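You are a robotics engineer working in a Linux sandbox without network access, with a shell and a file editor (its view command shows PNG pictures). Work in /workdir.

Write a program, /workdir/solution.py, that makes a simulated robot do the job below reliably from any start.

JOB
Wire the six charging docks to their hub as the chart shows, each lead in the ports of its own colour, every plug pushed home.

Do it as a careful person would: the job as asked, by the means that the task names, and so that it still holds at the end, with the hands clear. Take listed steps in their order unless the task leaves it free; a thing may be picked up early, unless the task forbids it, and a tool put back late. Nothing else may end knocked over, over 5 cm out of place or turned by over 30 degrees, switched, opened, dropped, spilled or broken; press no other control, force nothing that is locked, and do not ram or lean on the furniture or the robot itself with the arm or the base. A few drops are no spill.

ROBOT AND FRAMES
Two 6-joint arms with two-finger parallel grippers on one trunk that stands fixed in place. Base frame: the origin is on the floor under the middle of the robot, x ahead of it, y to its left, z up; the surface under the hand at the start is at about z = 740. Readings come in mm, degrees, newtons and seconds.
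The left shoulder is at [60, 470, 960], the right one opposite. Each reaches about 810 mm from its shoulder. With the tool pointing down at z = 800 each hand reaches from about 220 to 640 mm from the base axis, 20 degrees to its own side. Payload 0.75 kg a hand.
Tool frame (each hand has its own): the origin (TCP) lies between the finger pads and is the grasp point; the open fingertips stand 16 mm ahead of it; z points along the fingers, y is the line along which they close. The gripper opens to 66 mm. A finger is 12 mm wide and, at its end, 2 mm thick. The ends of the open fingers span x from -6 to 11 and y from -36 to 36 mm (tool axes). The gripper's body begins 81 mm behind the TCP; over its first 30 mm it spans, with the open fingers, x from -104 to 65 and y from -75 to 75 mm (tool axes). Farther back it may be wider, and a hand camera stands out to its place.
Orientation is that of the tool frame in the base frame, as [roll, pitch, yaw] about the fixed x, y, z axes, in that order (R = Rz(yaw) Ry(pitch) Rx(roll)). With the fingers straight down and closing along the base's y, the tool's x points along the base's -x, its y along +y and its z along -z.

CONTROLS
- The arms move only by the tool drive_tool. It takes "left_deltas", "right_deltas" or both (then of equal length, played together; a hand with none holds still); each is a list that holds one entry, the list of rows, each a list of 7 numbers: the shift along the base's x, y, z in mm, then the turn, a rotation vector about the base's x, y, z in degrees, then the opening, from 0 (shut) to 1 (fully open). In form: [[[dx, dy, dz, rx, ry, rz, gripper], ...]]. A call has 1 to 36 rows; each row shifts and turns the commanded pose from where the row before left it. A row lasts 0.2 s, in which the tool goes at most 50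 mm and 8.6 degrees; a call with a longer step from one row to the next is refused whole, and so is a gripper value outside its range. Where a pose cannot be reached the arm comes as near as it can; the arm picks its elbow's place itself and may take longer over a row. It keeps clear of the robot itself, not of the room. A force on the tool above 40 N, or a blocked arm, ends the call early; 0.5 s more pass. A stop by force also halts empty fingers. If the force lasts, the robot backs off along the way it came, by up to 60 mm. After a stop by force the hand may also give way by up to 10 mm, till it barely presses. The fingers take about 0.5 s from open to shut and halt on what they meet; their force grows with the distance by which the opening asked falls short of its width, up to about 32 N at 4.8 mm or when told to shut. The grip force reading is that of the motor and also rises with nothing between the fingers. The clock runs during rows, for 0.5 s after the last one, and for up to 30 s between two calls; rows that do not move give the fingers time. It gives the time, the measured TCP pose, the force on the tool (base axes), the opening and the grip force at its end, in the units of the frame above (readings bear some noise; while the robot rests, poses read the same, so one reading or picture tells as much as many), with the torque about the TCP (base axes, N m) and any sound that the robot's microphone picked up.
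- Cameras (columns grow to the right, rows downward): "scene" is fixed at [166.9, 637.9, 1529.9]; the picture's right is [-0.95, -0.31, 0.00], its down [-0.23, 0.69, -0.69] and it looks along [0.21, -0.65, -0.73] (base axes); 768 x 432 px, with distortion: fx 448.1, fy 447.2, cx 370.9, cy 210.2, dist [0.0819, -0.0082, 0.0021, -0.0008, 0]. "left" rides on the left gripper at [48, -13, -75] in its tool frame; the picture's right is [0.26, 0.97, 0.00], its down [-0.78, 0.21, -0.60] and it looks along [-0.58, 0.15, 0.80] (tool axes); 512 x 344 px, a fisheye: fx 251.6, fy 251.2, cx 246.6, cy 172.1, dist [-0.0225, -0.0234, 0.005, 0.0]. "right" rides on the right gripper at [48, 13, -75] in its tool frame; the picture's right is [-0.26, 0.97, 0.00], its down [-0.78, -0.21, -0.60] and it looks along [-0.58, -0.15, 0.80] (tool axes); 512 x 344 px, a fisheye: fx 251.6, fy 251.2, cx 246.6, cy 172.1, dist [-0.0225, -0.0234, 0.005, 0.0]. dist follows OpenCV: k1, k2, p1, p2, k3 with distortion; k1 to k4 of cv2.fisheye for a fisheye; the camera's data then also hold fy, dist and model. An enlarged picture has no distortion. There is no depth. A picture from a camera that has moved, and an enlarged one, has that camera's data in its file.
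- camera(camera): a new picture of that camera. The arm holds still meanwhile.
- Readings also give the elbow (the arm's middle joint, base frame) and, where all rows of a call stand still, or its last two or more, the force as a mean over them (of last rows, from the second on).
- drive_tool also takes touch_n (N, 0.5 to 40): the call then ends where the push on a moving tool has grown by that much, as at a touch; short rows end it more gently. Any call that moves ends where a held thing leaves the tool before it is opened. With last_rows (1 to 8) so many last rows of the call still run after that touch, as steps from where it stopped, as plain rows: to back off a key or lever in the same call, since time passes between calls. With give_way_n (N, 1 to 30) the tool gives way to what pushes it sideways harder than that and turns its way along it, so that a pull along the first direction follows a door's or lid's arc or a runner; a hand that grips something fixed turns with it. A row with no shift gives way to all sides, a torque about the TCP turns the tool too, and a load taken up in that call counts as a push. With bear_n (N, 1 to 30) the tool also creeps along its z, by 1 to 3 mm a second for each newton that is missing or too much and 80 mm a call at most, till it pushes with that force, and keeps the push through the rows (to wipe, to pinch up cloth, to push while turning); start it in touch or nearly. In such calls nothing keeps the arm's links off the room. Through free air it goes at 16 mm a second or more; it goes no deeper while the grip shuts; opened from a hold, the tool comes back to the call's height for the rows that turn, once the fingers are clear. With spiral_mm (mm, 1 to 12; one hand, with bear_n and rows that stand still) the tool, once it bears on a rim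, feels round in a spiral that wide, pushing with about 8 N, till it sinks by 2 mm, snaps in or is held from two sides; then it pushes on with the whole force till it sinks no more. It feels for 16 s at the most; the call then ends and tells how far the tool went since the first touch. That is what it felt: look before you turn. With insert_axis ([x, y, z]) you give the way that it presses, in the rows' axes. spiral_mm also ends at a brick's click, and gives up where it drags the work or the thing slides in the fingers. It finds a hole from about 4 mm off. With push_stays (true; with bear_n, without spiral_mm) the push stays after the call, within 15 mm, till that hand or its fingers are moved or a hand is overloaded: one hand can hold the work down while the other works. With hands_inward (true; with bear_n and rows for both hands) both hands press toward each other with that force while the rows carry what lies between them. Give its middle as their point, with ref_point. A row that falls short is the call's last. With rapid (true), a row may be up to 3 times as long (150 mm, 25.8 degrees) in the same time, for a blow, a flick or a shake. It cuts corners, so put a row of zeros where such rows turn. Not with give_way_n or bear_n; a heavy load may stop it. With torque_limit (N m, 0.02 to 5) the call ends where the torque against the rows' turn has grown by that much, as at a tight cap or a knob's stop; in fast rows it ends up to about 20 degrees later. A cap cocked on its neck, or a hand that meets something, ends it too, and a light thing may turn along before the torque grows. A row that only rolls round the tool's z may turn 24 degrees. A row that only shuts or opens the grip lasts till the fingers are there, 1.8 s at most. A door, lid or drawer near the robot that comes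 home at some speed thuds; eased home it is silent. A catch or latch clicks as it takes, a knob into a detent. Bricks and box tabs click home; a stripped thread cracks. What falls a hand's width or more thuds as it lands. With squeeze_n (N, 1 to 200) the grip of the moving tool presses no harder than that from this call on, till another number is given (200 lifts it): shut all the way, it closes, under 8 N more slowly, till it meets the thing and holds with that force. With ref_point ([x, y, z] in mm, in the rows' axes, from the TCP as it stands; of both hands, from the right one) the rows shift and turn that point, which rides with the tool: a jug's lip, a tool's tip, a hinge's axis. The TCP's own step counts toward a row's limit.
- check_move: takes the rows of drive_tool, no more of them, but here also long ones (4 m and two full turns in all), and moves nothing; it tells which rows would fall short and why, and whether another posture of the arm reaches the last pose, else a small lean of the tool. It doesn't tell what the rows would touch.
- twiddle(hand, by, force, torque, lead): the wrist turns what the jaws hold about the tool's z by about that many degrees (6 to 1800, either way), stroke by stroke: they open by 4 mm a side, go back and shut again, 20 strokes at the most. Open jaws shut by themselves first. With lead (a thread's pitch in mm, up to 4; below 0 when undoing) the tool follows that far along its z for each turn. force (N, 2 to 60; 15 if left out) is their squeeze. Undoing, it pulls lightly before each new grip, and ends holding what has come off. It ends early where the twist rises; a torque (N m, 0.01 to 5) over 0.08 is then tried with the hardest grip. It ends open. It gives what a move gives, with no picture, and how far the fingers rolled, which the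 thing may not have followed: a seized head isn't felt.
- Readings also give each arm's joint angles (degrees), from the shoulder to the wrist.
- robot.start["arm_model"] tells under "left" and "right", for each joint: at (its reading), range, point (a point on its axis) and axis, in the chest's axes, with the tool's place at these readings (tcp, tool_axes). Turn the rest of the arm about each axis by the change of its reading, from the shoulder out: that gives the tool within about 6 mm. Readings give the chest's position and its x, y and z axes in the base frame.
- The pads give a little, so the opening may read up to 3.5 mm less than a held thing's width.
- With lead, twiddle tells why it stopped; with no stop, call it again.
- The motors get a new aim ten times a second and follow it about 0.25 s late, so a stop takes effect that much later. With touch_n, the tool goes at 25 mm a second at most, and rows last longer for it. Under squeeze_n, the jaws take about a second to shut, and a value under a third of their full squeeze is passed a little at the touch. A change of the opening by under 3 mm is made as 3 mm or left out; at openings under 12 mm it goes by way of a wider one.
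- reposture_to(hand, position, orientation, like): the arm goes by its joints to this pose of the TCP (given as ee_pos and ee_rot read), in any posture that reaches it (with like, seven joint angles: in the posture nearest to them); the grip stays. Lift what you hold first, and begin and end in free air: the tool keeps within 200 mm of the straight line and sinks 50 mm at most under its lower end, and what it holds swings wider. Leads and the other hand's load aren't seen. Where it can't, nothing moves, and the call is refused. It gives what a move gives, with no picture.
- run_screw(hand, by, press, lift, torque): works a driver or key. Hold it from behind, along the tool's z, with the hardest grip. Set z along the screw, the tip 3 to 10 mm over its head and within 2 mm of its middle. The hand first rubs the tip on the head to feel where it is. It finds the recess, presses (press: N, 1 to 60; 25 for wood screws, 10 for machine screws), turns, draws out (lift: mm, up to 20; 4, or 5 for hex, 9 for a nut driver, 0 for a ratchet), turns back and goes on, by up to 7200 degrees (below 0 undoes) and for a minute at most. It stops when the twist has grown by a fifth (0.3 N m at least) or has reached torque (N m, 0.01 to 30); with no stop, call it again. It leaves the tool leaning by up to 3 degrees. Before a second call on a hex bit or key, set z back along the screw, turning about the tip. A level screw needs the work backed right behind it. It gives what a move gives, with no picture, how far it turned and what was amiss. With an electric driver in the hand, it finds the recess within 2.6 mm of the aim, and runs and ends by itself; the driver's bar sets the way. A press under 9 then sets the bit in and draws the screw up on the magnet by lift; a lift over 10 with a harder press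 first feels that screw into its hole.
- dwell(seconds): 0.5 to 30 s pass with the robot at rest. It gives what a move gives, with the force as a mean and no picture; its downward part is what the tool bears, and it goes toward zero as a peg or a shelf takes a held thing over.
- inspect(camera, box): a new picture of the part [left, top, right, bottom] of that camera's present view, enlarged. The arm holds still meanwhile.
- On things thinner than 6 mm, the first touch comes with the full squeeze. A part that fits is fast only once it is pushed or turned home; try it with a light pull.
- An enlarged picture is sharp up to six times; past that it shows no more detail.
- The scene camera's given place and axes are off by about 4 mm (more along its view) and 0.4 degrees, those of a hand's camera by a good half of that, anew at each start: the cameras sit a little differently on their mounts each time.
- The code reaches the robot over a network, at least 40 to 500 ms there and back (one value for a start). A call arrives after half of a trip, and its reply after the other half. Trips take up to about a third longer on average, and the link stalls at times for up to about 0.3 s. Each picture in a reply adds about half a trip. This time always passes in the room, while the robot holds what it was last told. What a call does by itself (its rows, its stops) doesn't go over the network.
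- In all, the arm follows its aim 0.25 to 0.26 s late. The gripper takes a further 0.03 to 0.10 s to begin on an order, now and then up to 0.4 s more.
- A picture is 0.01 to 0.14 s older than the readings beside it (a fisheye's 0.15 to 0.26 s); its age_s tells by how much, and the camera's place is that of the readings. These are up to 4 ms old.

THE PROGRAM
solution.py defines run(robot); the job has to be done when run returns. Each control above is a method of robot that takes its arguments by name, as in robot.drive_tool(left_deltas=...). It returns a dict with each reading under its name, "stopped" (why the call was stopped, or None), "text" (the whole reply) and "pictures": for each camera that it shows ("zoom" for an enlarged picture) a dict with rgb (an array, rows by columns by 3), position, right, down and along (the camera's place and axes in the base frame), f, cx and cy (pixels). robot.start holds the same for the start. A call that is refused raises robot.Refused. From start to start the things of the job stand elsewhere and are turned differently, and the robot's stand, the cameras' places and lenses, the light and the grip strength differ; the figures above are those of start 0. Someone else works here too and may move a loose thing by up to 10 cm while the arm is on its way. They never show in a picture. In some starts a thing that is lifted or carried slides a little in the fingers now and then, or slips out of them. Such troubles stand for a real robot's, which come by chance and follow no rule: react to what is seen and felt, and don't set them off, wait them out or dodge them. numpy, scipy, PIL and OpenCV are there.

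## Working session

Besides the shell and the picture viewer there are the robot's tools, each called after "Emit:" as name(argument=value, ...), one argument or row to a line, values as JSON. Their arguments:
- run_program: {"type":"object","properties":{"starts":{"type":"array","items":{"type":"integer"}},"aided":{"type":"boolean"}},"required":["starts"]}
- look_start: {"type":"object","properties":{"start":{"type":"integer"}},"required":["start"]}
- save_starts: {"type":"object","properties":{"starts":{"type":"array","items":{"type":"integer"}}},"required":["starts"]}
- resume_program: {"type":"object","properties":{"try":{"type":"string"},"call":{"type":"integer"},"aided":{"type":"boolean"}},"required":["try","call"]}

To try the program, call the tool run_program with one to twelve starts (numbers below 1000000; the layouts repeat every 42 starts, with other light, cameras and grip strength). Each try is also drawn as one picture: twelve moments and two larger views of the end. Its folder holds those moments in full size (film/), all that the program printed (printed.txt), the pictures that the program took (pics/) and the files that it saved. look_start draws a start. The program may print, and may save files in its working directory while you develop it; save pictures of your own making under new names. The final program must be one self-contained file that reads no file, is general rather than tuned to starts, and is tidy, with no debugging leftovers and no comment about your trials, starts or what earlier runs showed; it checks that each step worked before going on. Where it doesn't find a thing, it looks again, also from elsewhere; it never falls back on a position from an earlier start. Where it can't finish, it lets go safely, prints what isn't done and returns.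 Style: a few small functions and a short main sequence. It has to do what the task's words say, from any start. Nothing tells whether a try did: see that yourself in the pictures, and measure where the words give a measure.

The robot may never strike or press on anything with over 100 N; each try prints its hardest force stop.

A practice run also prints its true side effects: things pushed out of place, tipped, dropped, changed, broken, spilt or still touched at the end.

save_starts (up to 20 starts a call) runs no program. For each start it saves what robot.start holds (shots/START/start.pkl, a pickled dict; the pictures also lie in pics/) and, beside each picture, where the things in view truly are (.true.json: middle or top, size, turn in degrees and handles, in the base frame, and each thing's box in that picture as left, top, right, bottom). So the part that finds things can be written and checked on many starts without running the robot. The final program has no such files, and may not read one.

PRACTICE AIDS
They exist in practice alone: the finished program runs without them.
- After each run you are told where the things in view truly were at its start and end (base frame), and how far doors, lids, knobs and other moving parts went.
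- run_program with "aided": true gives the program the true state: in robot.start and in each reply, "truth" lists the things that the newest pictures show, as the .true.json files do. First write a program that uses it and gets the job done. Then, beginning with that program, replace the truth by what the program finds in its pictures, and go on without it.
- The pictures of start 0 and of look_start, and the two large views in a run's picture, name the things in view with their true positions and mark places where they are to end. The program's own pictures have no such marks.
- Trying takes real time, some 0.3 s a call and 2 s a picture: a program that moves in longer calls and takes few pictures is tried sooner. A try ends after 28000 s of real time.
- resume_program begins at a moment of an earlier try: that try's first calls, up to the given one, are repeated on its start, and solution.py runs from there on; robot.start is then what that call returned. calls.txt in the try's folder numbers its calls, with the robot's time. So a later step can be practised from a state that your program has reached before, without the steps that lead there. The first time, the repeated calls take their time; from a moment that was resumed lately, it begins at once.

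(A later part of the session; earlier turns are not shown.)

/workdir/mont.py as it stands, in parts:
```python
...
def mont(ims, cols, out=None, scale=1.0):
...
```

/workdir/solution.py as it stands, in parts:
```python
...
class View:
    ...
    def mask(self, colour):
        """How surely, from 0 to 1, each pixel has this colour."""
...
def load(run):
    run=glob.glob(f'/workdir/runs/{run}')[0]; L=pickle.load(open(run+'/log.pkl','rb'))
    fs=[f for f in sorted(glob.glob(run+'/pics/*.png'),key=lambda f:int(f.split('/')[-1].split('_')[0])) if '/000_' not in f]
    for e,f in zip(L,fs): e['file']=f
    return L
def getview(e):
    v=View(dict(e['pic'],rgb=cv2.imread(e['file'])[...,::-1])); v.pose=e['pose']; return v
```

```bash
cd /workdir && grep -v "^\[[0-9]*\] *push\|swing\|  push" runs/017_start10/log.txt | cut -c1-190 | sed -n 1,260p
```

```text
[0] adjust [ 461.06 -145.71   -2.29   -0.     -0.27   -0.25   -4.25   -1.85    1.02   -0.      0.02   -0.01   -0.02   -0.01   -0.01] 0.2946321872949898
[1] adjust [ 474.51 -136.79    0.75    0.      0.52   -0.59   -4.62   -0.7     4.04    0.02    0.15   -0.12   -0.1    -0.01   -0.04] 0.6607077653744937
[2] adjust [ 476.04 -135.83    0.82    0.      0.64   -0.54   -4.96   -0.7     4.24    0.03    0.36    0.07    0.02   -0.     -0.03] 0.644752425572827
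[3] adjust [ 475.88 -135.64    0.73   -0.      0.64   -0.47   -5.     -0.75    4.23   -0.1     0.5    -0.01    0.02    0.01   -0.01] 0.6269958561974087
[4] adjust [ 474.88 -136.93    0.51    0.      0.76   -0.68   -4.87   -0.74    3.93   -0.35    0.48   -0.57   -0.09   -0.04   -0.04] 0.639154300264127
[5] adjust [ 444.27 -156.56   -2.23    2.81    0.75   -0.66   -4.83   -0.74    3.98   -0.48    0.4    -0.81   -0.1    -0.03   -0.03   -1.38   -0.32   -0.73    2.98    3.01    2.02    0.31   
    0.04   -0.04   -0.03] 0.7079367596731542
[6] adjust [ 452.89 -151.4    -1.3     2.03    0.74   -0.65   -4.81   -0.77    4.07   -0.78    0.37   -0.85   -0.12   -0.      0.     -2.03    0.09   -0.82    2.65    1.64    0.9     0.61   
    0.01   -0.13   -0.11] 0.7106077233945564
[7] adjust [ 450.82 -153.17   -1.46    2.22    0.76   -0.68   -4.8    -0.79    4.1    -1.05    0.33   -0.83   -0.12    0.01    0.03   -1.56   -0.1    -0.26    2.4     1.89    1.73    1.34   
    0.     -0.05   -0.08] 0.7132814415280914
[8] adjust [ 452.98 -151.49   -1.3     2.02    0.75   -0.66   -4.81   -0.77    4.07   -0.84    0.36   -0.83   -0.11   -0.      0.01   -1.66    0.2    -0.51    2.36    1.82    1.67    1.81   
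   -0.02    0.02   -0.04] 0.7139489398309248
[9] adjust [ 453.02 -151.48   -1.29    2.02    0.75   -0.66   -4.81   -0.77    4.07   -0.85    0.36   -0.83   -0.11   -0.      0.01   -1.67    0.22   -0.53    2.36    1.83    1.69    1.87   
   -0.02    0.02   -0.04] 0.6901337437154146
[10] adjust [ 452.76 -151.66   -1.32    2.04    0.75   -0.66   -4.81   -0.77    4.07   -0.86    0.36   -0.83   -0.11    0.      0.01   -1.64    0.25   -0.48    2.4     1.79    1.77    2.01  
   -0.08    0.03   -0.03] 0.6757014454635879
[12] dock green 0.96 [  -2.01 -176.31    1.85] [1.   1.   0.65]
[13] dock orange 0.58 [  -6.17 -345.52    2.6 ] [1. 1. 1.]
[14] dock purple 0.96 [  -3.43 -261.07    1.65] [1.   1.   0.61]
[16] dock blue 0.99 [  4.54 345.96   0.95] [1.   1.   0.74]
[17] dock red 1.0 [  0.99 176.39   0.86] [1.   1.   0.65]
[18] dock yellow 1.0 [  2.34 261.07   1.35] [1. 1. 1.]
[21] lying blue round [0.84 0.56 0.26 0.25 0.25 0.06 0.14 0.12 0.34 0.31] [215.3  135.06 745.28] [ 7.99  2.34 89.37]
[22] lying blue flat [0.4  0.27 0.89 0.6 ] [ 207.74 -207.82  744.71] [ -0.06  -0.02 -91.33]
[24] lying red flat [0.42 0.26 0.97 0.64] [ 379.94 -129.66  747.08] [  3.09   0.12 -74.1 ]
[26] lying yellow flat [0.25 0.25 1.   0.64] [ 324.7  -110.13  746.52] [  0.7    0.13 -76.74]
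[28] lying green flat [0.32 0.15 0.9  0.46] [ 420.48 -217.17  743.7 ] [-3.59  1.65 79.34]
[30] lying orange round [ 0.46  0.31  0.22  0.05 -0.01  0.31  0.05  0.14  0.38  0.3 ] [ 278.83 -547.16  746.17] [  5.54  -0.89 -97.49]
[33] lying orange round [0.38 0.34 0.21 0.05 0.19 0.02 0.17 0.02 0.22 0.17] [ 276.63 -546.31  745.8 ] [ -3.18   1.83 -90.48]
[39] lying orange round [ 0.28  0.14  0.16  0.07  0.12 -0.03  0.15  0.13  0.04 -0.06] [ 733.89 -552.96  746.49] [ -0.48  -1.01 -74.03]
[41] lying orange round [ 0.39  0.21  0.12  0.22 -0.05 -0.06  0.06  0.09  0.04 -0.04] [ 278.29 -550.46  746.89] [ -0.25   0.88 -99.7 ]
[44] lying orange round [0.2  0.22 0.22 0.09 0.22 0.12 0.11 0.05 0.08 0.04] [ 749.36 -697.55  745.84] [ 0.08  5.52 78.3 ]
[45] lying orange round [ 0.25  0.24  0.21  0.11  0.1   0.04  0.07 -0.    0.04  0.03] [ 750.6  -692.24  746.42] [   0.05    0.67 -105.71]
[49] lying orange flat [ 0.23  0.13  0.25  0.21  0.09 -0.05  0.1  -0.02  0.02 -0.01] [ 329.88 -249.66  745.27] [ 6.66 -0.91 90.44]
[51] lying orange round [ 0.18  0.17  0.1   0.08  0.04  0.02  0.07 -0.03  0.04  0.01] [ 328.63 -243.77  746.58] [  1.37   0.82 -75.17]
[55] lying purple flat [0.39 0.29 0.55 0.4  0.23 0.06 0.25 0.1  0.52 0.18] [ 273.29 -187.87  745.91] [ 5.81  1.   85.16]
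[56] lying purple flat [0.26 0.39 0.23 0.27 0.16 0.04 0.19 0.04 0.47 0.3 ] [ 238.62 -530.39  748.15] [ 87.55  -0.13 -95.36]
[58] lying purple round [0.45 0.52 0.34 0.21 0.19 0.16 0.18 0.16 0.5  0.19] [ 237.73 -527.15  746.33] [ 8.08 -1.47 83.67]
[60] lying purple flat [ 0.4   0.25  0.49  0.31  0.25  0.05  0.27 -0.02  0.39  0.12] [ 272.3  -189.4   744.93] [ 0.12  0.54 84.76]
[62] lying green flat [0.38 0.23 0.93 0.63] [ 420.19 -216.76  743.64] [-3.63  1.55 78.94]
[62] crowded [0.06 0.06 0.05 0.05 0.01 0.04 0.  ] -1 -4
[62] GRIP ('green', 'flat') right (30, -6.0, 0, -1) True 119.3
[63] hover 0.97 [-0.95  0.53  0.45  4.09  3.01  1.57]
[63] down 131.1 [2.84 1.42 3.63] F [-6.5 -7.1 15.6] w 35.5  
[63] shut 133.2 [2.89 3.12 2.71] F [-2.5 -1.8  7.4] w 16.0  
[64] held [0.91] [ 0.84  1.5   1.86  1.97 -0.04  0.26] 16.0
[65] port [ 1.93  0.25 -0.25] [1.   0.   0.79]
[65]   from [-14.9    1.51   0.14   0.11   0.28   0.18]
[66] port [0.35 0.32 0.32] [0.81 1.   0.  ]
[66] home? 0.51 [ 0.42 -0.06  0.01 -0.31 -0.02  0.25] [0.5  0.95]
[66] RESULT ('green', 'flat') True
[68] lying red flat [0.45 0.3  0.97 0.64] [ 379.71 -129.36  746.62] [  3.98   0.03 -74.25]
[68] crowded [0. 0. 0. 0. 0. 0. 0.] -1 4
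[68] GRIP ('red', 'flat') right (25, 0.0, 0, -1) True 168.9
[69] hover 0.94 [ 2.23 -0.09 -0.53 -1.33  4.45 -0.21]
[69] down 179.1 [ 0.15 -0.18  2.  ] F [2.2 3.1 0.2] w 27.0  
[69] shut 180.9 [ 0.44 -0.29  2.1 ] F [-1.8 -2.3 -0.1] w 15.8  
[70] held [0.88] [-0.1  -0.01 -2.72 -0.52  0.6  -0.57] 15.8
[71] port [ 0.73  0.16 -0.5 ] [0.9  0.   0.85]
[71]   from [-14.7    0.33   0.43  -0.01  -0.03   0.05]
[72] port [-0.94  0.49  0.17] [0.7 1.  0. ]
[72] home? 0.5 [ 1.08 -0.19  0.12  0.59  0.28  0.42] [0.49 0.95]
[72] RESULT ('red', 'flat') True
[74] lying yellow flat [0.44 0.26 1.   0.64] [ 324.93 -110.22  746.61] [  0.9    0.19 -76.72]
[74] crowded [0.01 0.01 0.01 0.01 0.   0.01 0.  ] -1 1
[74] GRIP ('yellow', 'flat') right (25, 0.0, 0, -1) True 213.3
[75] hover 0.97 [ 1.75  0.47 -0.11 -0.4   1.14 -0.13]
[75] down 223.8 [-0.43 -1.33  0.98] F [-1.6 -0.1  4.8] w 26.2  
[75] shut 225.6 [ 0.39 -0.87  0.75] F [-0.3  1.4  4.8] w 15.8  
[76] held [0.84 0.84 0.84 0.84 0.2 ] [-0.64  0.12 -2.54 -0.16  0.93 -0.27] 15.8
[77] port [ 1.81 -0.02 -0.52] [1.   0.28 0.9 ]
[77]   from [-12.71   1.6   -0.55  -0.19  -0.11   0.16]
[78] port [-0.69  0.58  0.29] [0.65 1.   0.  ]
[78] home? 0.57 [-0.47 -0.08 -0.14 -0.8  -0.32 -0.08] [0.67 0.95]
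[78] RESULT ('yellow', 'flat') True
[80] lying purple flat [0.45 0.14 0.76 0.2  0.31 0.2  0.31 0.24 0.29 0.07] [ 273.13 -189.26  743.05] [ 5.18  3.41 84.12]
[80] crowded [0.01 0.01 0.01 0.01 0.   0.01 0.  ] -1 5
[80] GRIP ('purple', 'flat') right (25, 0.0, 0, -1) True 258.4
[81] hover 0.92 [-0.28  1.87  0.94  6.1  -5.79  0.58]
[81] down 269.4 [2.33 1.42 4.14] F [-1.6 -1.3  1.3] w 26.8  
[81] shut 271.2 [3.32 1.84 4.68] F [-2.4 -0.3  1.6] w 15.8  
[82] held [0.93] [-0.99 -0.03  0.37  0.06  0.12  0.2 ] 15.8
[83] port [ 2.75 -0.21 -0.35] [1.   0.   0.82]
[83]   from [-14.69   0.33  -1.09  -0.16  -0.1   -0.14]
[84] port [1.05 0.03 0.39] [0.81 1.   0.  ]
[84] home? 0.51 [ 0.82 -0.15  0.06  0.21  0.15  0.46] [0.49 0.94]
[84] RESULT ('purple', 'flat') True
[86] lying blue flat [0.4  0.27 0.91 0.6 ] [ 207.85 -207.8   744.37] [  0.16   0.52 -91.48]
[86] crowded [0.   0.   0.   0.01 0.03 0.01 0.05] -1 0
[86] GRIP ('blue', 'flat') right (44, -22, -30, -1) False 306.3
[86] SETBACK it found no way there; nothing moved
[88] lying blue flat [0.37 0.27 0.86 0.61] [ 208.11 -207.67  744.91] [  0.09   0.76 -91.54]
[88] crowded [0.   0.   0.   0.   0.05 0.02 0.08] -1 0
[88] GRIP ('blue', 'flat') right (44, -22, -30, -1) False 309.2
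[88] SETBACK it found no way there; nothing moved
[90] lying blue flat [0.41 0.27 0.87 0.61] [ 208.07 -207.89  744.71] [  0.05  -0.06 -91.29]
[90] crowded [0.   0.   0.   0.   0.03 0.   0.04] -1 0
[90] GRIP ('blue', 'flat') right (44, -22, -30, -1) False 312.1
[90] SETBACK it found no way there; nothing moved
[92] lying blue flat [0.35 0.27 0.9  0.59] [ 207.93 -207.94  744.26] [  0.27   0.4  -91.44]
[92] crowded [0.   0.   0.   0.   0.02 0.   0.03] -1 0
[92] GRIP ('blue', 'flat') right (44, -22, -30, -1) False 315.0
[92] SETBACK it found no way there; nothing moved
[94] lying blue flat [0.35 0.24 0.86 0.59] [ 207.82 -208.05  744.16] [  0.42   0.21 -91.38]
[94] crowded [0.   0.   0.01 0.01 0.06 0.01 0.13] -1 0
[94] GRIP ('blue', 'flat') right (44, -22, -30, -1) False 317.9
[94] SETBACK it found no way there; nothing moved
[96] lying blue flat [0.41 0.27 0.86 0.6 ] [ 207.94 -207.85  744.71] [  0.08   0.1  -91.37]
[96] crowded [0.   0.   0.   0.   0.03 0.01 0.06] -1 0
[96] GRIP ('blue', 'flat') right (44, -22, -30, -1) False 320.7
[96] SETBACK it found no way there; nothing moved
[98] lying blue flat [0.39 0.26 0.87 0.6 ] [ 207.79 -207.74  744.51] [ -0.09  -0.13 -91.36]
[98] crowded [0.   0.   0.   0.   0.04 0.01 0.06] -1 0
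[98] GRIP ('blue', 'flat') right (44, -22, -30, -1) False 323.7
[98] SETBACK it found no way there; nothing moved
[100] lying blue flat [0.36 0.27 0.83 0.6  0.63 0.41 0.63 0.4  0.61 0.19] [ 208.48 -207.65  745.41] [ -0.21   0.12 -91.39]
[100] crowded [0.   0.   0.   0.   0.01 0.   0.02] -1 0
[100] GRIP ('blue', 'flat') right (44, -22, -30, -1) False 326.5
[100] SETBACK it found no way there; nothing moved
[100] RESULT ('blue', 'flat') False
[104] lying orange flat [0.28 0.31 0.3  0.33 0.2  0.04 0.25 0.06 0.17 0.22] [ 277.9  -551.07  746.35] [ 5.41 -0.24 87.18]
[107] lying orange round [ 0.04  0.13  0.03  0.05  0.02 -0.03 -0.06 -0.07 -0.02 -0.  ] [344.46 -50.28 746.33] [-0.18  0.6  92.93]
[111] lying orange flat [ 0.25  0.21  0.25  0.13  0.04  0.03 -0.02 -0.    0.12  0.03] [ 356.98 -228.98  746.02] [-0.92  0.21 76.27]
[112] lying orange round [ 0.24  0.27  0.19  0.04  0.14  0.03  0.18  0.12  0.1  -0.01] [ 734.58 -546.88  746.2 ] [-0.32  1.74 91.22]
[114] lying orange round [ 0.25  0.56  0.23  0.05  0.06  0.15  0.06  0.09  0.01 -0.  ] [ 278.01 -553.05  747.38] [  4.25   1.19 -98.8 ]
[117] lying orange round [ 0.28  0.23  0.19  0.04  0.12  0.04  0.11  0.    0.07 -0.03] [ 750.15 -692.3   746.51] [  -0.15    0.51 -105.8 ]
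[122] lying orange flat [ 0.16  0.23  0.12  0.13  0.18 -0.02 -0.07 -0.07  0.27 -0.06] [ 363.39 -217.4   749.84] [90.43  0.48 72.38]
[124] lying orange round [ 0.28  0.27  0.27  0.23  0.18  0.18  0.15 -0.02  0.14  0.16] [ 438.35 -141.55  746.43] [ -0.45   1.13 164.91]
[125] SETBACK it was not found
[127] lying orange round [ 0.3   0.33  0.2   0.11  0.09  0.09  0.17  0.24 -0.05  0.09] [ 278.24 -552.58  746.57] [-4.96 -1.08 83.88]
[130] lying orange round [ 0.35  0.24  0.25  0.15  0.08 -0.    0.11  0.02  0.32  0.21] [ 276.92 -549.57  746.77] [  3.56   0.6  -91.64]
[133] lying orange round [ 0.13  0.06  0.11  0.05 -0.09 -0.05 -0.09 -0.05  0.12 -0.06] [335.38 -42.11 746.48] [ -0.03   0.32 105.4 ]
[134] lying orange round [ 0.15  0.22  0.22  0.08  0.11 -0.06  0.13  0.08  0.03 -0.04] [ 757.2  -687.24  747.01] [ 0.53 -0.16 74.94]
[138] lying orange round [ 0.26  0.27  0.2   0.08  0.1  -0.01  0.16  0.14  0.1  -0.03] [ 734.05 -547.2   746.64] [-0.02  1.81 91.05]
[142] lying orange round [0.26 0.21 0.19 0.1  0.11 0.05 0.14 0.07 0.14 0.03] [ 750.88 -692.41  746.19] [   0.33    0.79 -105.43]
[146] lying orange round [ 0.2   0.16  0.11  0.12  0.1   0.01 -0.01  0.01  0.06  0.05] [ 361.44 -224.01  746.93] [   1.02    0.34 -116.77]
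[148] lying orange round [ 0.14  0.24  0.12  0.04  0.13 -0.03 -0.06  0.08  0.04  0.06] [ 357.04 -230.13  745.9 ] [   2.42    0.2  -119.86]
[150] SETBACK it was not found
[152] lying orange round [0.33 0.46 0.23 0.21 0.06 0.09 0.17 0.08 0.34 0.3 ] [ 278.12 -552.19  746.79] [-7.01 -1.17 82.77]
[155] lying orange round [0.3  0.31 0.14 0.27 0.1  0.05 0.13 0.06 0.15 0.18] [ 276.49 -552.94  745.53] [ 1.64 -0.18 89.57]
[161] lying orange round [ 0.29  0.18  0.23  0.06  0.1   0.03  0.17  0.13  0.08 -0.02] [ 733.76 -552.97  746.71] [ -0.83  -1.38 -73.59]
[163] lying orange round [ 0.33  0.11  0.19  0.2   0.06  0.09  0.06  0.13  0.31 -0.05] [ 278.72 -547.34  745.9 ] [  -1.17   -0.24 -100.23]
[165] lying orange flat [0.17 0.24 0.62 0.19 0.46 0.28 0.42 0.33 0.26 0.13] [ 356.6  -217.2   745.79] [-1.94 -1.43 68.95]
[165] crowded [0.13 0.13 0.18 0.19 0.17 0.22 0.13] -1 -2
[165] GRIP ('orange', 'flat') right (25, 0.0, 0, -1) True 455.9
[166] hover 0.76 [ 1.67 -0.78 -0.26  0.44  2.13 -0.14]
[166] down 467.4 [2.36 2.06 3.89] F [ 0.3 -0.7  2.6] w 26.8  
[166] shut 469.1 [2.26 2.16 3.88] F [-0.5 -1.3  2.3] w 16.0  
[167] held [0.9] [ 2.13  0.11 -1.43  0.26  1.12 -0.48] 15.8
[168] port [1.45 0.66 0.05] [1.   0.   0.87]
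[168]   from [-13.21   0.17   0.15  -0.09  -0.23  -0.27]
[169] port [0.42 0.19 0.32] [0.78 0.53 0.  ]
[169] home? 0.61 [ 0.19 -0.23 -0.06 -0.13 -0.18  0.42] [0.68 0.95]
[169] RESULT ('orange', 'flat') True
[171] lying green round [0.33 0.25] [ 335.19 -421.46  746.27] [ -3.66   0.17 100.38]
[173] lying green round [0.32 0.58] [ 335.98 -428.28  745.47] [  1.97   1.55 -81.57]
[175] lying green round [0.97 0.41] [ 336.28 -431.08  745.46] [  5.51  -0.07 -81.88]
[178] lying orange round [0.15 0.07] [335.13 -36.7  745.76] [  0.42  -0.59 104.1 ]
[179] lying orange round [0.21 0.12] [ 748.62 -732.61  746.99] [  0.63  -0.72 103.53]
[183] lying orange round [0.26 0.24] [ 285.14 -490.79  745.8 ] [  1.04   0.44 -90.  ]
[185] lying orange round [0.09 0.08] [ 292.28 -493.46  746.72] [  0.33  -0.01 -76.19]
[188] lying orange round [0.22 0.16] [ 751.29 -690.25  745.9 ] [  0.1   -1.57 104.16]
[191] lying orange round [0.51 0.43] [ 284.87 -495.38  747.07] [  5.7    2.53 -96.44]
[193] lying orange round [0.7  0.42] [ 283.48 -498.62  747.15] [  5.13   1.58 -97.06]
[195] lying purple round [0.84 0.55] [ 249.56 -484.26  744.79] [  -3.49    1.43 -105.18]
[197] lying blue round [0.86 0.63 0.29 0.21] [214.86 131.69 743.1 ] [ 3.85  0.29 88.66]
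[199] lying red round [0.96 0.62] [289.64 180.81 742.55] [  1.44  -0.96 100.63]
[201] lying yellow round [0.99 0.43] [259.32 140.39 744.16] [-0.03  0.55 99.64]
[203] lying green round [0.98 0.39] [ 336.9  -431.34  744.07] [  2.89  -0.64 -82.06]
[203] crowded [0.   0.01 0.01 0.   0.01 0.01 0.01] -1 0
[203] GRIP ('green', 'round') right (25, 0.0, 0, -1) True 552.2
[204] hover 0.98 [ 3.03  0.03  1.91 -0.03  1.43 -0.02]
[204] down 563.1 [-1.34 -1.24  1.31] F [-1.9 -0.7  3.4] w 22.5  
[204] shut 564.9 [-0.82 -0.87  1.4 ] F [-1.1 -1.5 -0.4] w 11.8  
[205] held [0.97] [-0.86  0.12 -2.65  0.    1.02 -0.38] 11.8
[206] port [ 0.75  0.96 -1.  ] [1.   0.91 1.  ]
[206]   from [-13.61   1.5   -0.22   0.26  -0.05   0.18]
[207] port [ 0.15  0.75 -1.19] [0.81 1.   0.  ]
[207] home? 0.63 [ 0.04  0.11  0.   -0.66 -0.11  0.3 ] [0.56 0.95]
[207] RESULT ('green', 'round') True
[209] lying red round [0.93 0.31] [289.7  180.52 742.75] [  0.85  -0.49 100.53]
[209] crowded [0. 0. 0. 0. 0. 0. 0.] -1 0
[209] GRIP ('red', 'round') left (25, 0.0, 0, -1) True 601.1
[210] hover 0.99 [-6.81  2.84  2.33  0.31  0.12 -0.35]
[210] down 612.0 [-0.58  0.46  1.56] F [-5.7  7.  14.9] w 31.5  
[210] shut 613.9 [-4.25 -1.09  1.34] F [-7.8  4.5 13. ] w 12.0  
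[211] held [0.55 0.89] [ -2.69   1.51  -2.01  -1.67 -13.8    0.83] 11.8
[211] lay down [-85.  -0. -24.] [ 0.    0.   -1.32] True False
[211] SETBACK it has slid too far in the fingers
[213] lying red round [0.99 0.63] [373.23  34.52 744.32] [-0.55  1.17  6.35]
[213] crowded [0. 0. 0. 0. 0. 0. 0.] -1 0
[213] GRIP ('red', 'round') left (25, 0.0, 0, -1) True 632.6
[214] hover 0.99 [-2.    1.81  1.15  0.98 -1.13 -0.25]
[214] down 642.6 [ 1.59 -2.32  1.38] F [-0.1 -3.1 -0.4] w 22.8  
[214] shut 644.5 [ 2.05 -2.49  1.92] F [-0.1  0.7 -0.1] w 11.8  
[215] held [0.92] [-0.76  0.59 -0.61  0.63  0.79  0.07] 11.8
[216] port [ 1.46  0.63 -0.84] [0.94 1.   1.  ]
[216]   from [-14.56   0.29   0.03   0.06   0.23   0.15]
[217] port [ 1.51  0.75 -0.61] [0.79 1.   0.  ]
[217] home? 0.62 [ 0.02  0.14  0.01  1.36 -0.07 -0.03] [0.61 0.95]
[217] RESULT ('red', 'round') True
[219] lying orange round [0.07 0.07] [343.88 -93.86 746.3 ] [ -0.06   0.45 120.71]
[220] lying orange round [0.18 0.08] [307.73 -35.1  744.84] [ -0.25  -1.85 -60.04]
[221] lying orange round [0.2  0.08] [289.95   5.86 746.74] [  0.87  -0.16 104.65]
[224] lying orange round [0.05 0.08] [346.68 -96.84 746.91] [  0.31  -0.68 134.32]
[227] lying orange round [0.24 0.1 ] [ 283.8  -457.14  745.64] [  2.6    0.09 104.92]
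[228] lying orange round [0.24 0.06] [288.98   8.44 746.74] [  0.21   0.52 104.75]
[231] lying orange round [0.26 0.21] [ 750.79 -692.17  746.12] [  -0.95    0.84 -105.7 ]
[235] lying orange round [0.58 0.21] [ 285.37 -466.76  747.19] [ -1.03   1.72 -89.03]
[237] lying orange round [0.26 0.22] [ 282.16 -457.64  745.12] [  0.68   0.8  104.04]
[238] lying orange round [0.24 0.15] [ 421.99 -217.18  745.89] [ 1.28  1.07 16.05]
[240] lying orange round [0.22 0.13] [ 281.49 -457.77  745.57] [  3.26  -0.94 104.64]
[246] lying orange round [0.26 0.09] [ 438.71 -150.77  746.31] [   0.12    1.39 -166.58]
[246] SETBACK it was not found
[248] lying orange round [0.11 0.04] [ 339.84 -104.09  745.84] [ -0.66  -0.4  -73.9 ]
[249] lying orange round [0.04 0.07] [332.23 -48.04 746.65] [  0.02  -0.71 149.27]
[250] lying orange round [0.21 0.09] [289.57   6.02 746.9 ] [  0.19   0.27 104.73]
[251] lying orange round [0.21 0.21] [ 758.9  -690.35  747.19] [ 0.45 -0.46 74.61]
[253] lying orange round [0.06 0.07] [337.04 -84.63 745.52] [ -0.19   0.77 -46.06]
[256] lying orange round [0.23 0.15] [ 283.67 -456.87  745.61] [  1.74   1.34 105.1 ]
[257] lying orange round [0.14 0.1 ] [298.04  14.31 745.91] [ 0.1  -0.11 74.36]
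[260] lying orange round [0.24 0.23] [ 283.7  -458.19  745.58] [  1.74  -1.62 103.19]
[262] lying orange round [0.18 0.23] [ 757.42 -686.69  746.92] [ 0.12 -0.29 74.34]
[264] lying orange round [0.78 0.16] [ 285.19 -468.92  747.45] [ -0.7    0.94 -88.27]
[264] crowded [0.05 0.03 0.02 0.06 0.   0.07 0.  ] -9 0
[264] GRIP ('orange', 'round') right (45, 0.0, 0, -9) True 743.7
[265] hover 0.8 [ 4.93  0.06 -1.88 -1.03 -1.16 -0.04]
[265] down 754.6 [1.19 0.23 2.31] F [-1.7 -1.   7.5] w 23.2  
[265] shut 756.4 [0.78 0.26 2.21] F [-2.7  3.4  8.2] w 12.0  
[265] lay down [-85.  30. -24.] [ 0.    0.   43.68] True False
[265] SETBACK it found no way there; nothing moved
[267] lying orange round [0.17 0.12] [ 345.61 -105.27  744.57] [  0.29  -0.89 -59.44]
[268] lying orange round [0.14 0.07] [320.89 -42.82 746.75] [  0.16  -0.71 -44.69]
[269] lying orange round [0.14 0.07] [295.21   8.21 746.24] [-0.61  0.98 90.73]
[270] lying orange round [0.08 0.02] [304.99   9.9  746.68] [ 0.06  0.68 60.05]
[272] lying orange round [0.16 0.05] [ 342.   -112.06  745.33] [  0.96  -2.11 -74.45]
[275] lying orange round [0.18 0.1 ] [293.51  10.57 746.62] [ 0.43  0.32 89.57]
[278] lying orange round [0.19 0.14] [ 437.54 -197.41  745.85] [-2.15 -0.42 16.45]
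[280] lying orange round [0.23 0.08] [ 750.25 -690.    746.02] [  0.51  -1.22 104.92]
[282] lying orange round [0.2  0.11] [ 324.75 -428.21  746.51] [  0.44   0.1  165.92]
[286] lying orange round [0.2  0.13] [ 323.6  -427.66  745.91] [ -0.41  -1.43 166.5 ]
[288] lying orange round [0.62 0.29] [ 333.32 -430.24  746.39] [ -0.92   2.63 -35.09]
[288] crowded [0.3  0.26 0.23 0.3  0.07 0.25 0.  ] -20 0
[288] GRIP ('orange', 'round') right (20, 0, 0, -20) False 807.1
[289] hover 0.82 [ 4.73 -0.49  0.77  0.55 -1.55  0.9 ]
[289] down 818.0 [-1.44  0.88  0.09] F [-1.2  1.  -0.5] w 22.8  
[289] shut 819.7 [-0.02  1.4   0.32] F [0.7 1.9 0.8] w 5.2  
[289] lay down [-85.  30. -24.] [ 0.    0.   43.68] True False
[291] lying orange round [0.07 0.08] [334.65 -49.14 745.96] [  0.76  -0.12 149.32]
[296] lying orange round [0.2  0.16] [300.92   2.86 746.5 ] [-1.35  0.36 59.16]
[298] lying orange round [0.31 0.19] [ 357.58 -466.11  744.86] [  0.69   0.15 148.23]
[300] lying orange round [0.2  0.25] [ 756.34 -687.99  747.35] [-0.02 -0.2  74.38]
[303] lying orange round [0.2  0.12] [ 369.2  -478.34  746.12] [ -0.15  -0.79 -30.67]
[305] lying orange round [0.19 0.13] [ 354.69 -463.14  744.95] [  1.7   -1.01 132.81]
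[307] lying orange round [0.54 0.12] [ 365.47 -478.77  745.51] [  9.21   2.81 -28.78]
[314] lying orange round [0.27 0.07] [ 438.29 -150.17  746.4 ] [   0.      1.39 -166.57]
[314] SETBACK it was not found
[317] lying orange round [0.07 0.08] [345.84 -94.97 746.23] [  0.25  -0.5  134.72]
[318] lying orange round [0.19 0.07] [318.76 -41.64 746.45] [  0.12  -0.35 -45.55]
```

```bash
cd /workdir && cat vl.py vd.py tr.py mont.py; ls runs/017_start10 | head; ls runs/017_start10/pics | wc -l; nproc; free -g
```

```text
import sys
from solution import load
from mont import *
L=load(sys.argv[1]); ims=[]
for k in eval(sys.argv[2]):
    im=cv2.imread(L[k]['file']); cv2.putText(im,f"{k} {L[k]['tag']}",(3,20),0,.8,(255,255,255),2); ims.append(im)
mont(ims,int(sys.argv[3]),'v/a.png',float(sys.argv[4]) if len(sys.argv)>4 else 1)
import cv2,numpy as np
def draw(d,crop=None,size=512):
    view,px,hit,shown,n,f=d; im=np.clip(view.rgb[...,::-1]**.7*255**.3,0,255).astype(np.uint8)
    lo=np.zeros(2); s=size/max(im.shape[:2])
    if crop: 
        c=(px.max(0)+px.min(0))/2; w=(px.max(0)-px.min(0)).max()*crop; lo=c-w/2; s=size/w
    im=cv2.warpAffine(im,np.array([[s,0,-lo[0]*s],[0,s,-lo[1]*s]]),(size,size),flags=cv2.INTER_CUBIC)
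    for p,h,sh in zip(px,hit,shown):
        q=(p-lo)*s
        if abs(q).max()<5000: cv2.circle(im,tuple((q*16).astype(int).tolist()),18,(255,255,255) if h else (255,0,255) if sh else (128,128,0),-1,cv2.LINE_AA,4)
    return im
import json,glob,pickle,numpy as np
def truth(i):
    T={}
    for c in ('scene','left','right'):
        for t in json.load(open(f'shots/{i}/pics/000_{c}.true.json'))['things']:
            T.setdefault(t['name'],t)
    return T
import cv2, numpy as np, sys
def mont(ims, cols, out=None, scale=1.0):
    h=max(i.shape[0] for i in ims); w=max(i.shape[1] for i in ims)
    rows=(len(ims)+cols-1)//cols
    M=np.zeros((rows*h,cols*w,3),np.uint8)
    for k,i in enumerate(ims):
        M[(k//cols)*h:(k//cols)*h+i.shape[0],(k%cols)*w:(k%cols)*w+i.shape[1]]=i
    if scale!=1: M=cv2.resize(M,None,fx=scale,fy=scale,interpolation=cv2.INTER_AREA if scale<1 else cv2.INTER_CUBIC)
    if out: cv2.imwrite(out,M)
    return M
calls.txt
film
film.png
log.pkl
log.txt
pics
printed.txt
solution.py
2318
2
               total        used        free      shared  buff/cache   available
Mem:               3           0           3           0           0           3
Swap:              0           0           0
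```

```bash
cd /workdir && python3 vl.py 017_start10 "[29,30,33,39,44,48,49,55,56,58,104,111]" 4 0.75
```

```text
(no output)
```

View /workdir/v/a.png

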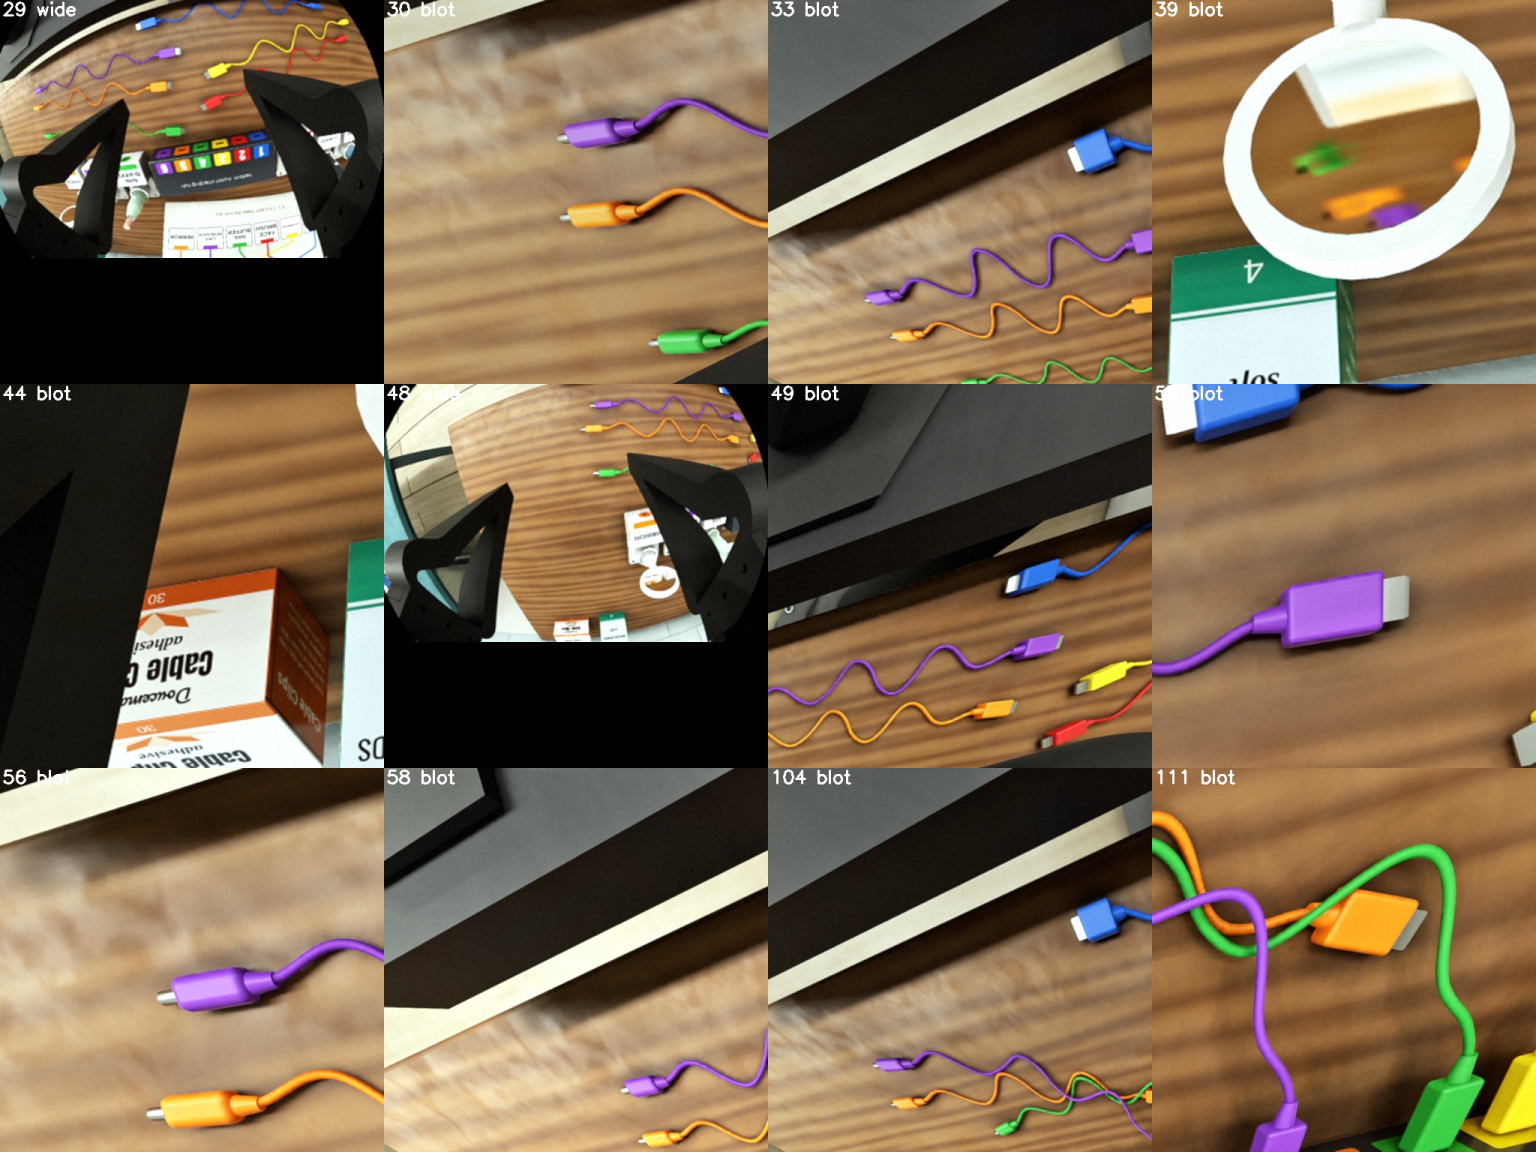

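```bash
cd /workdir && cat > vm.py <<'E'
import sys
from solution import *
from mont import *
ims=[]
for run,k,c in eval(sys.argv[1]):
    e=load(run)[k]; v=getview(e); im=cv2.imread(e['file']); 
    h,s,val=cv2.split(v.hsv)
    row=[im, cv2.cvtColor((v.mask(c)*255).astype(np.uint8),cv2.COLOR_GRAY2BGR), cv2.applyColorMap((s*255).astype(np.uint8),cv2.COLORMAP_JET), cv2.applyColorMap((val*255).astype(np.uint8),cv2.COLORMAP_JET), cv2.applyColorMap(np.clip((h-10)/40*255,0,255).astype(np.uint8),cv2.COLORMAP_JET)]
    cv2.putText(im,f"{run} {k} {e['tag']}",(3,20),0,.8,(255,255,255),2); ims+=row
mont(ims,5,'v/a.png',float(sys.argv[2]))
E
python3 vm.py "[('017_start10',30,'orange'),('017_start10',55,'purple'),('017_start10',111,'orange'),('017_start0',104,'orange')]" 0.65
```

```text
(no output)
```

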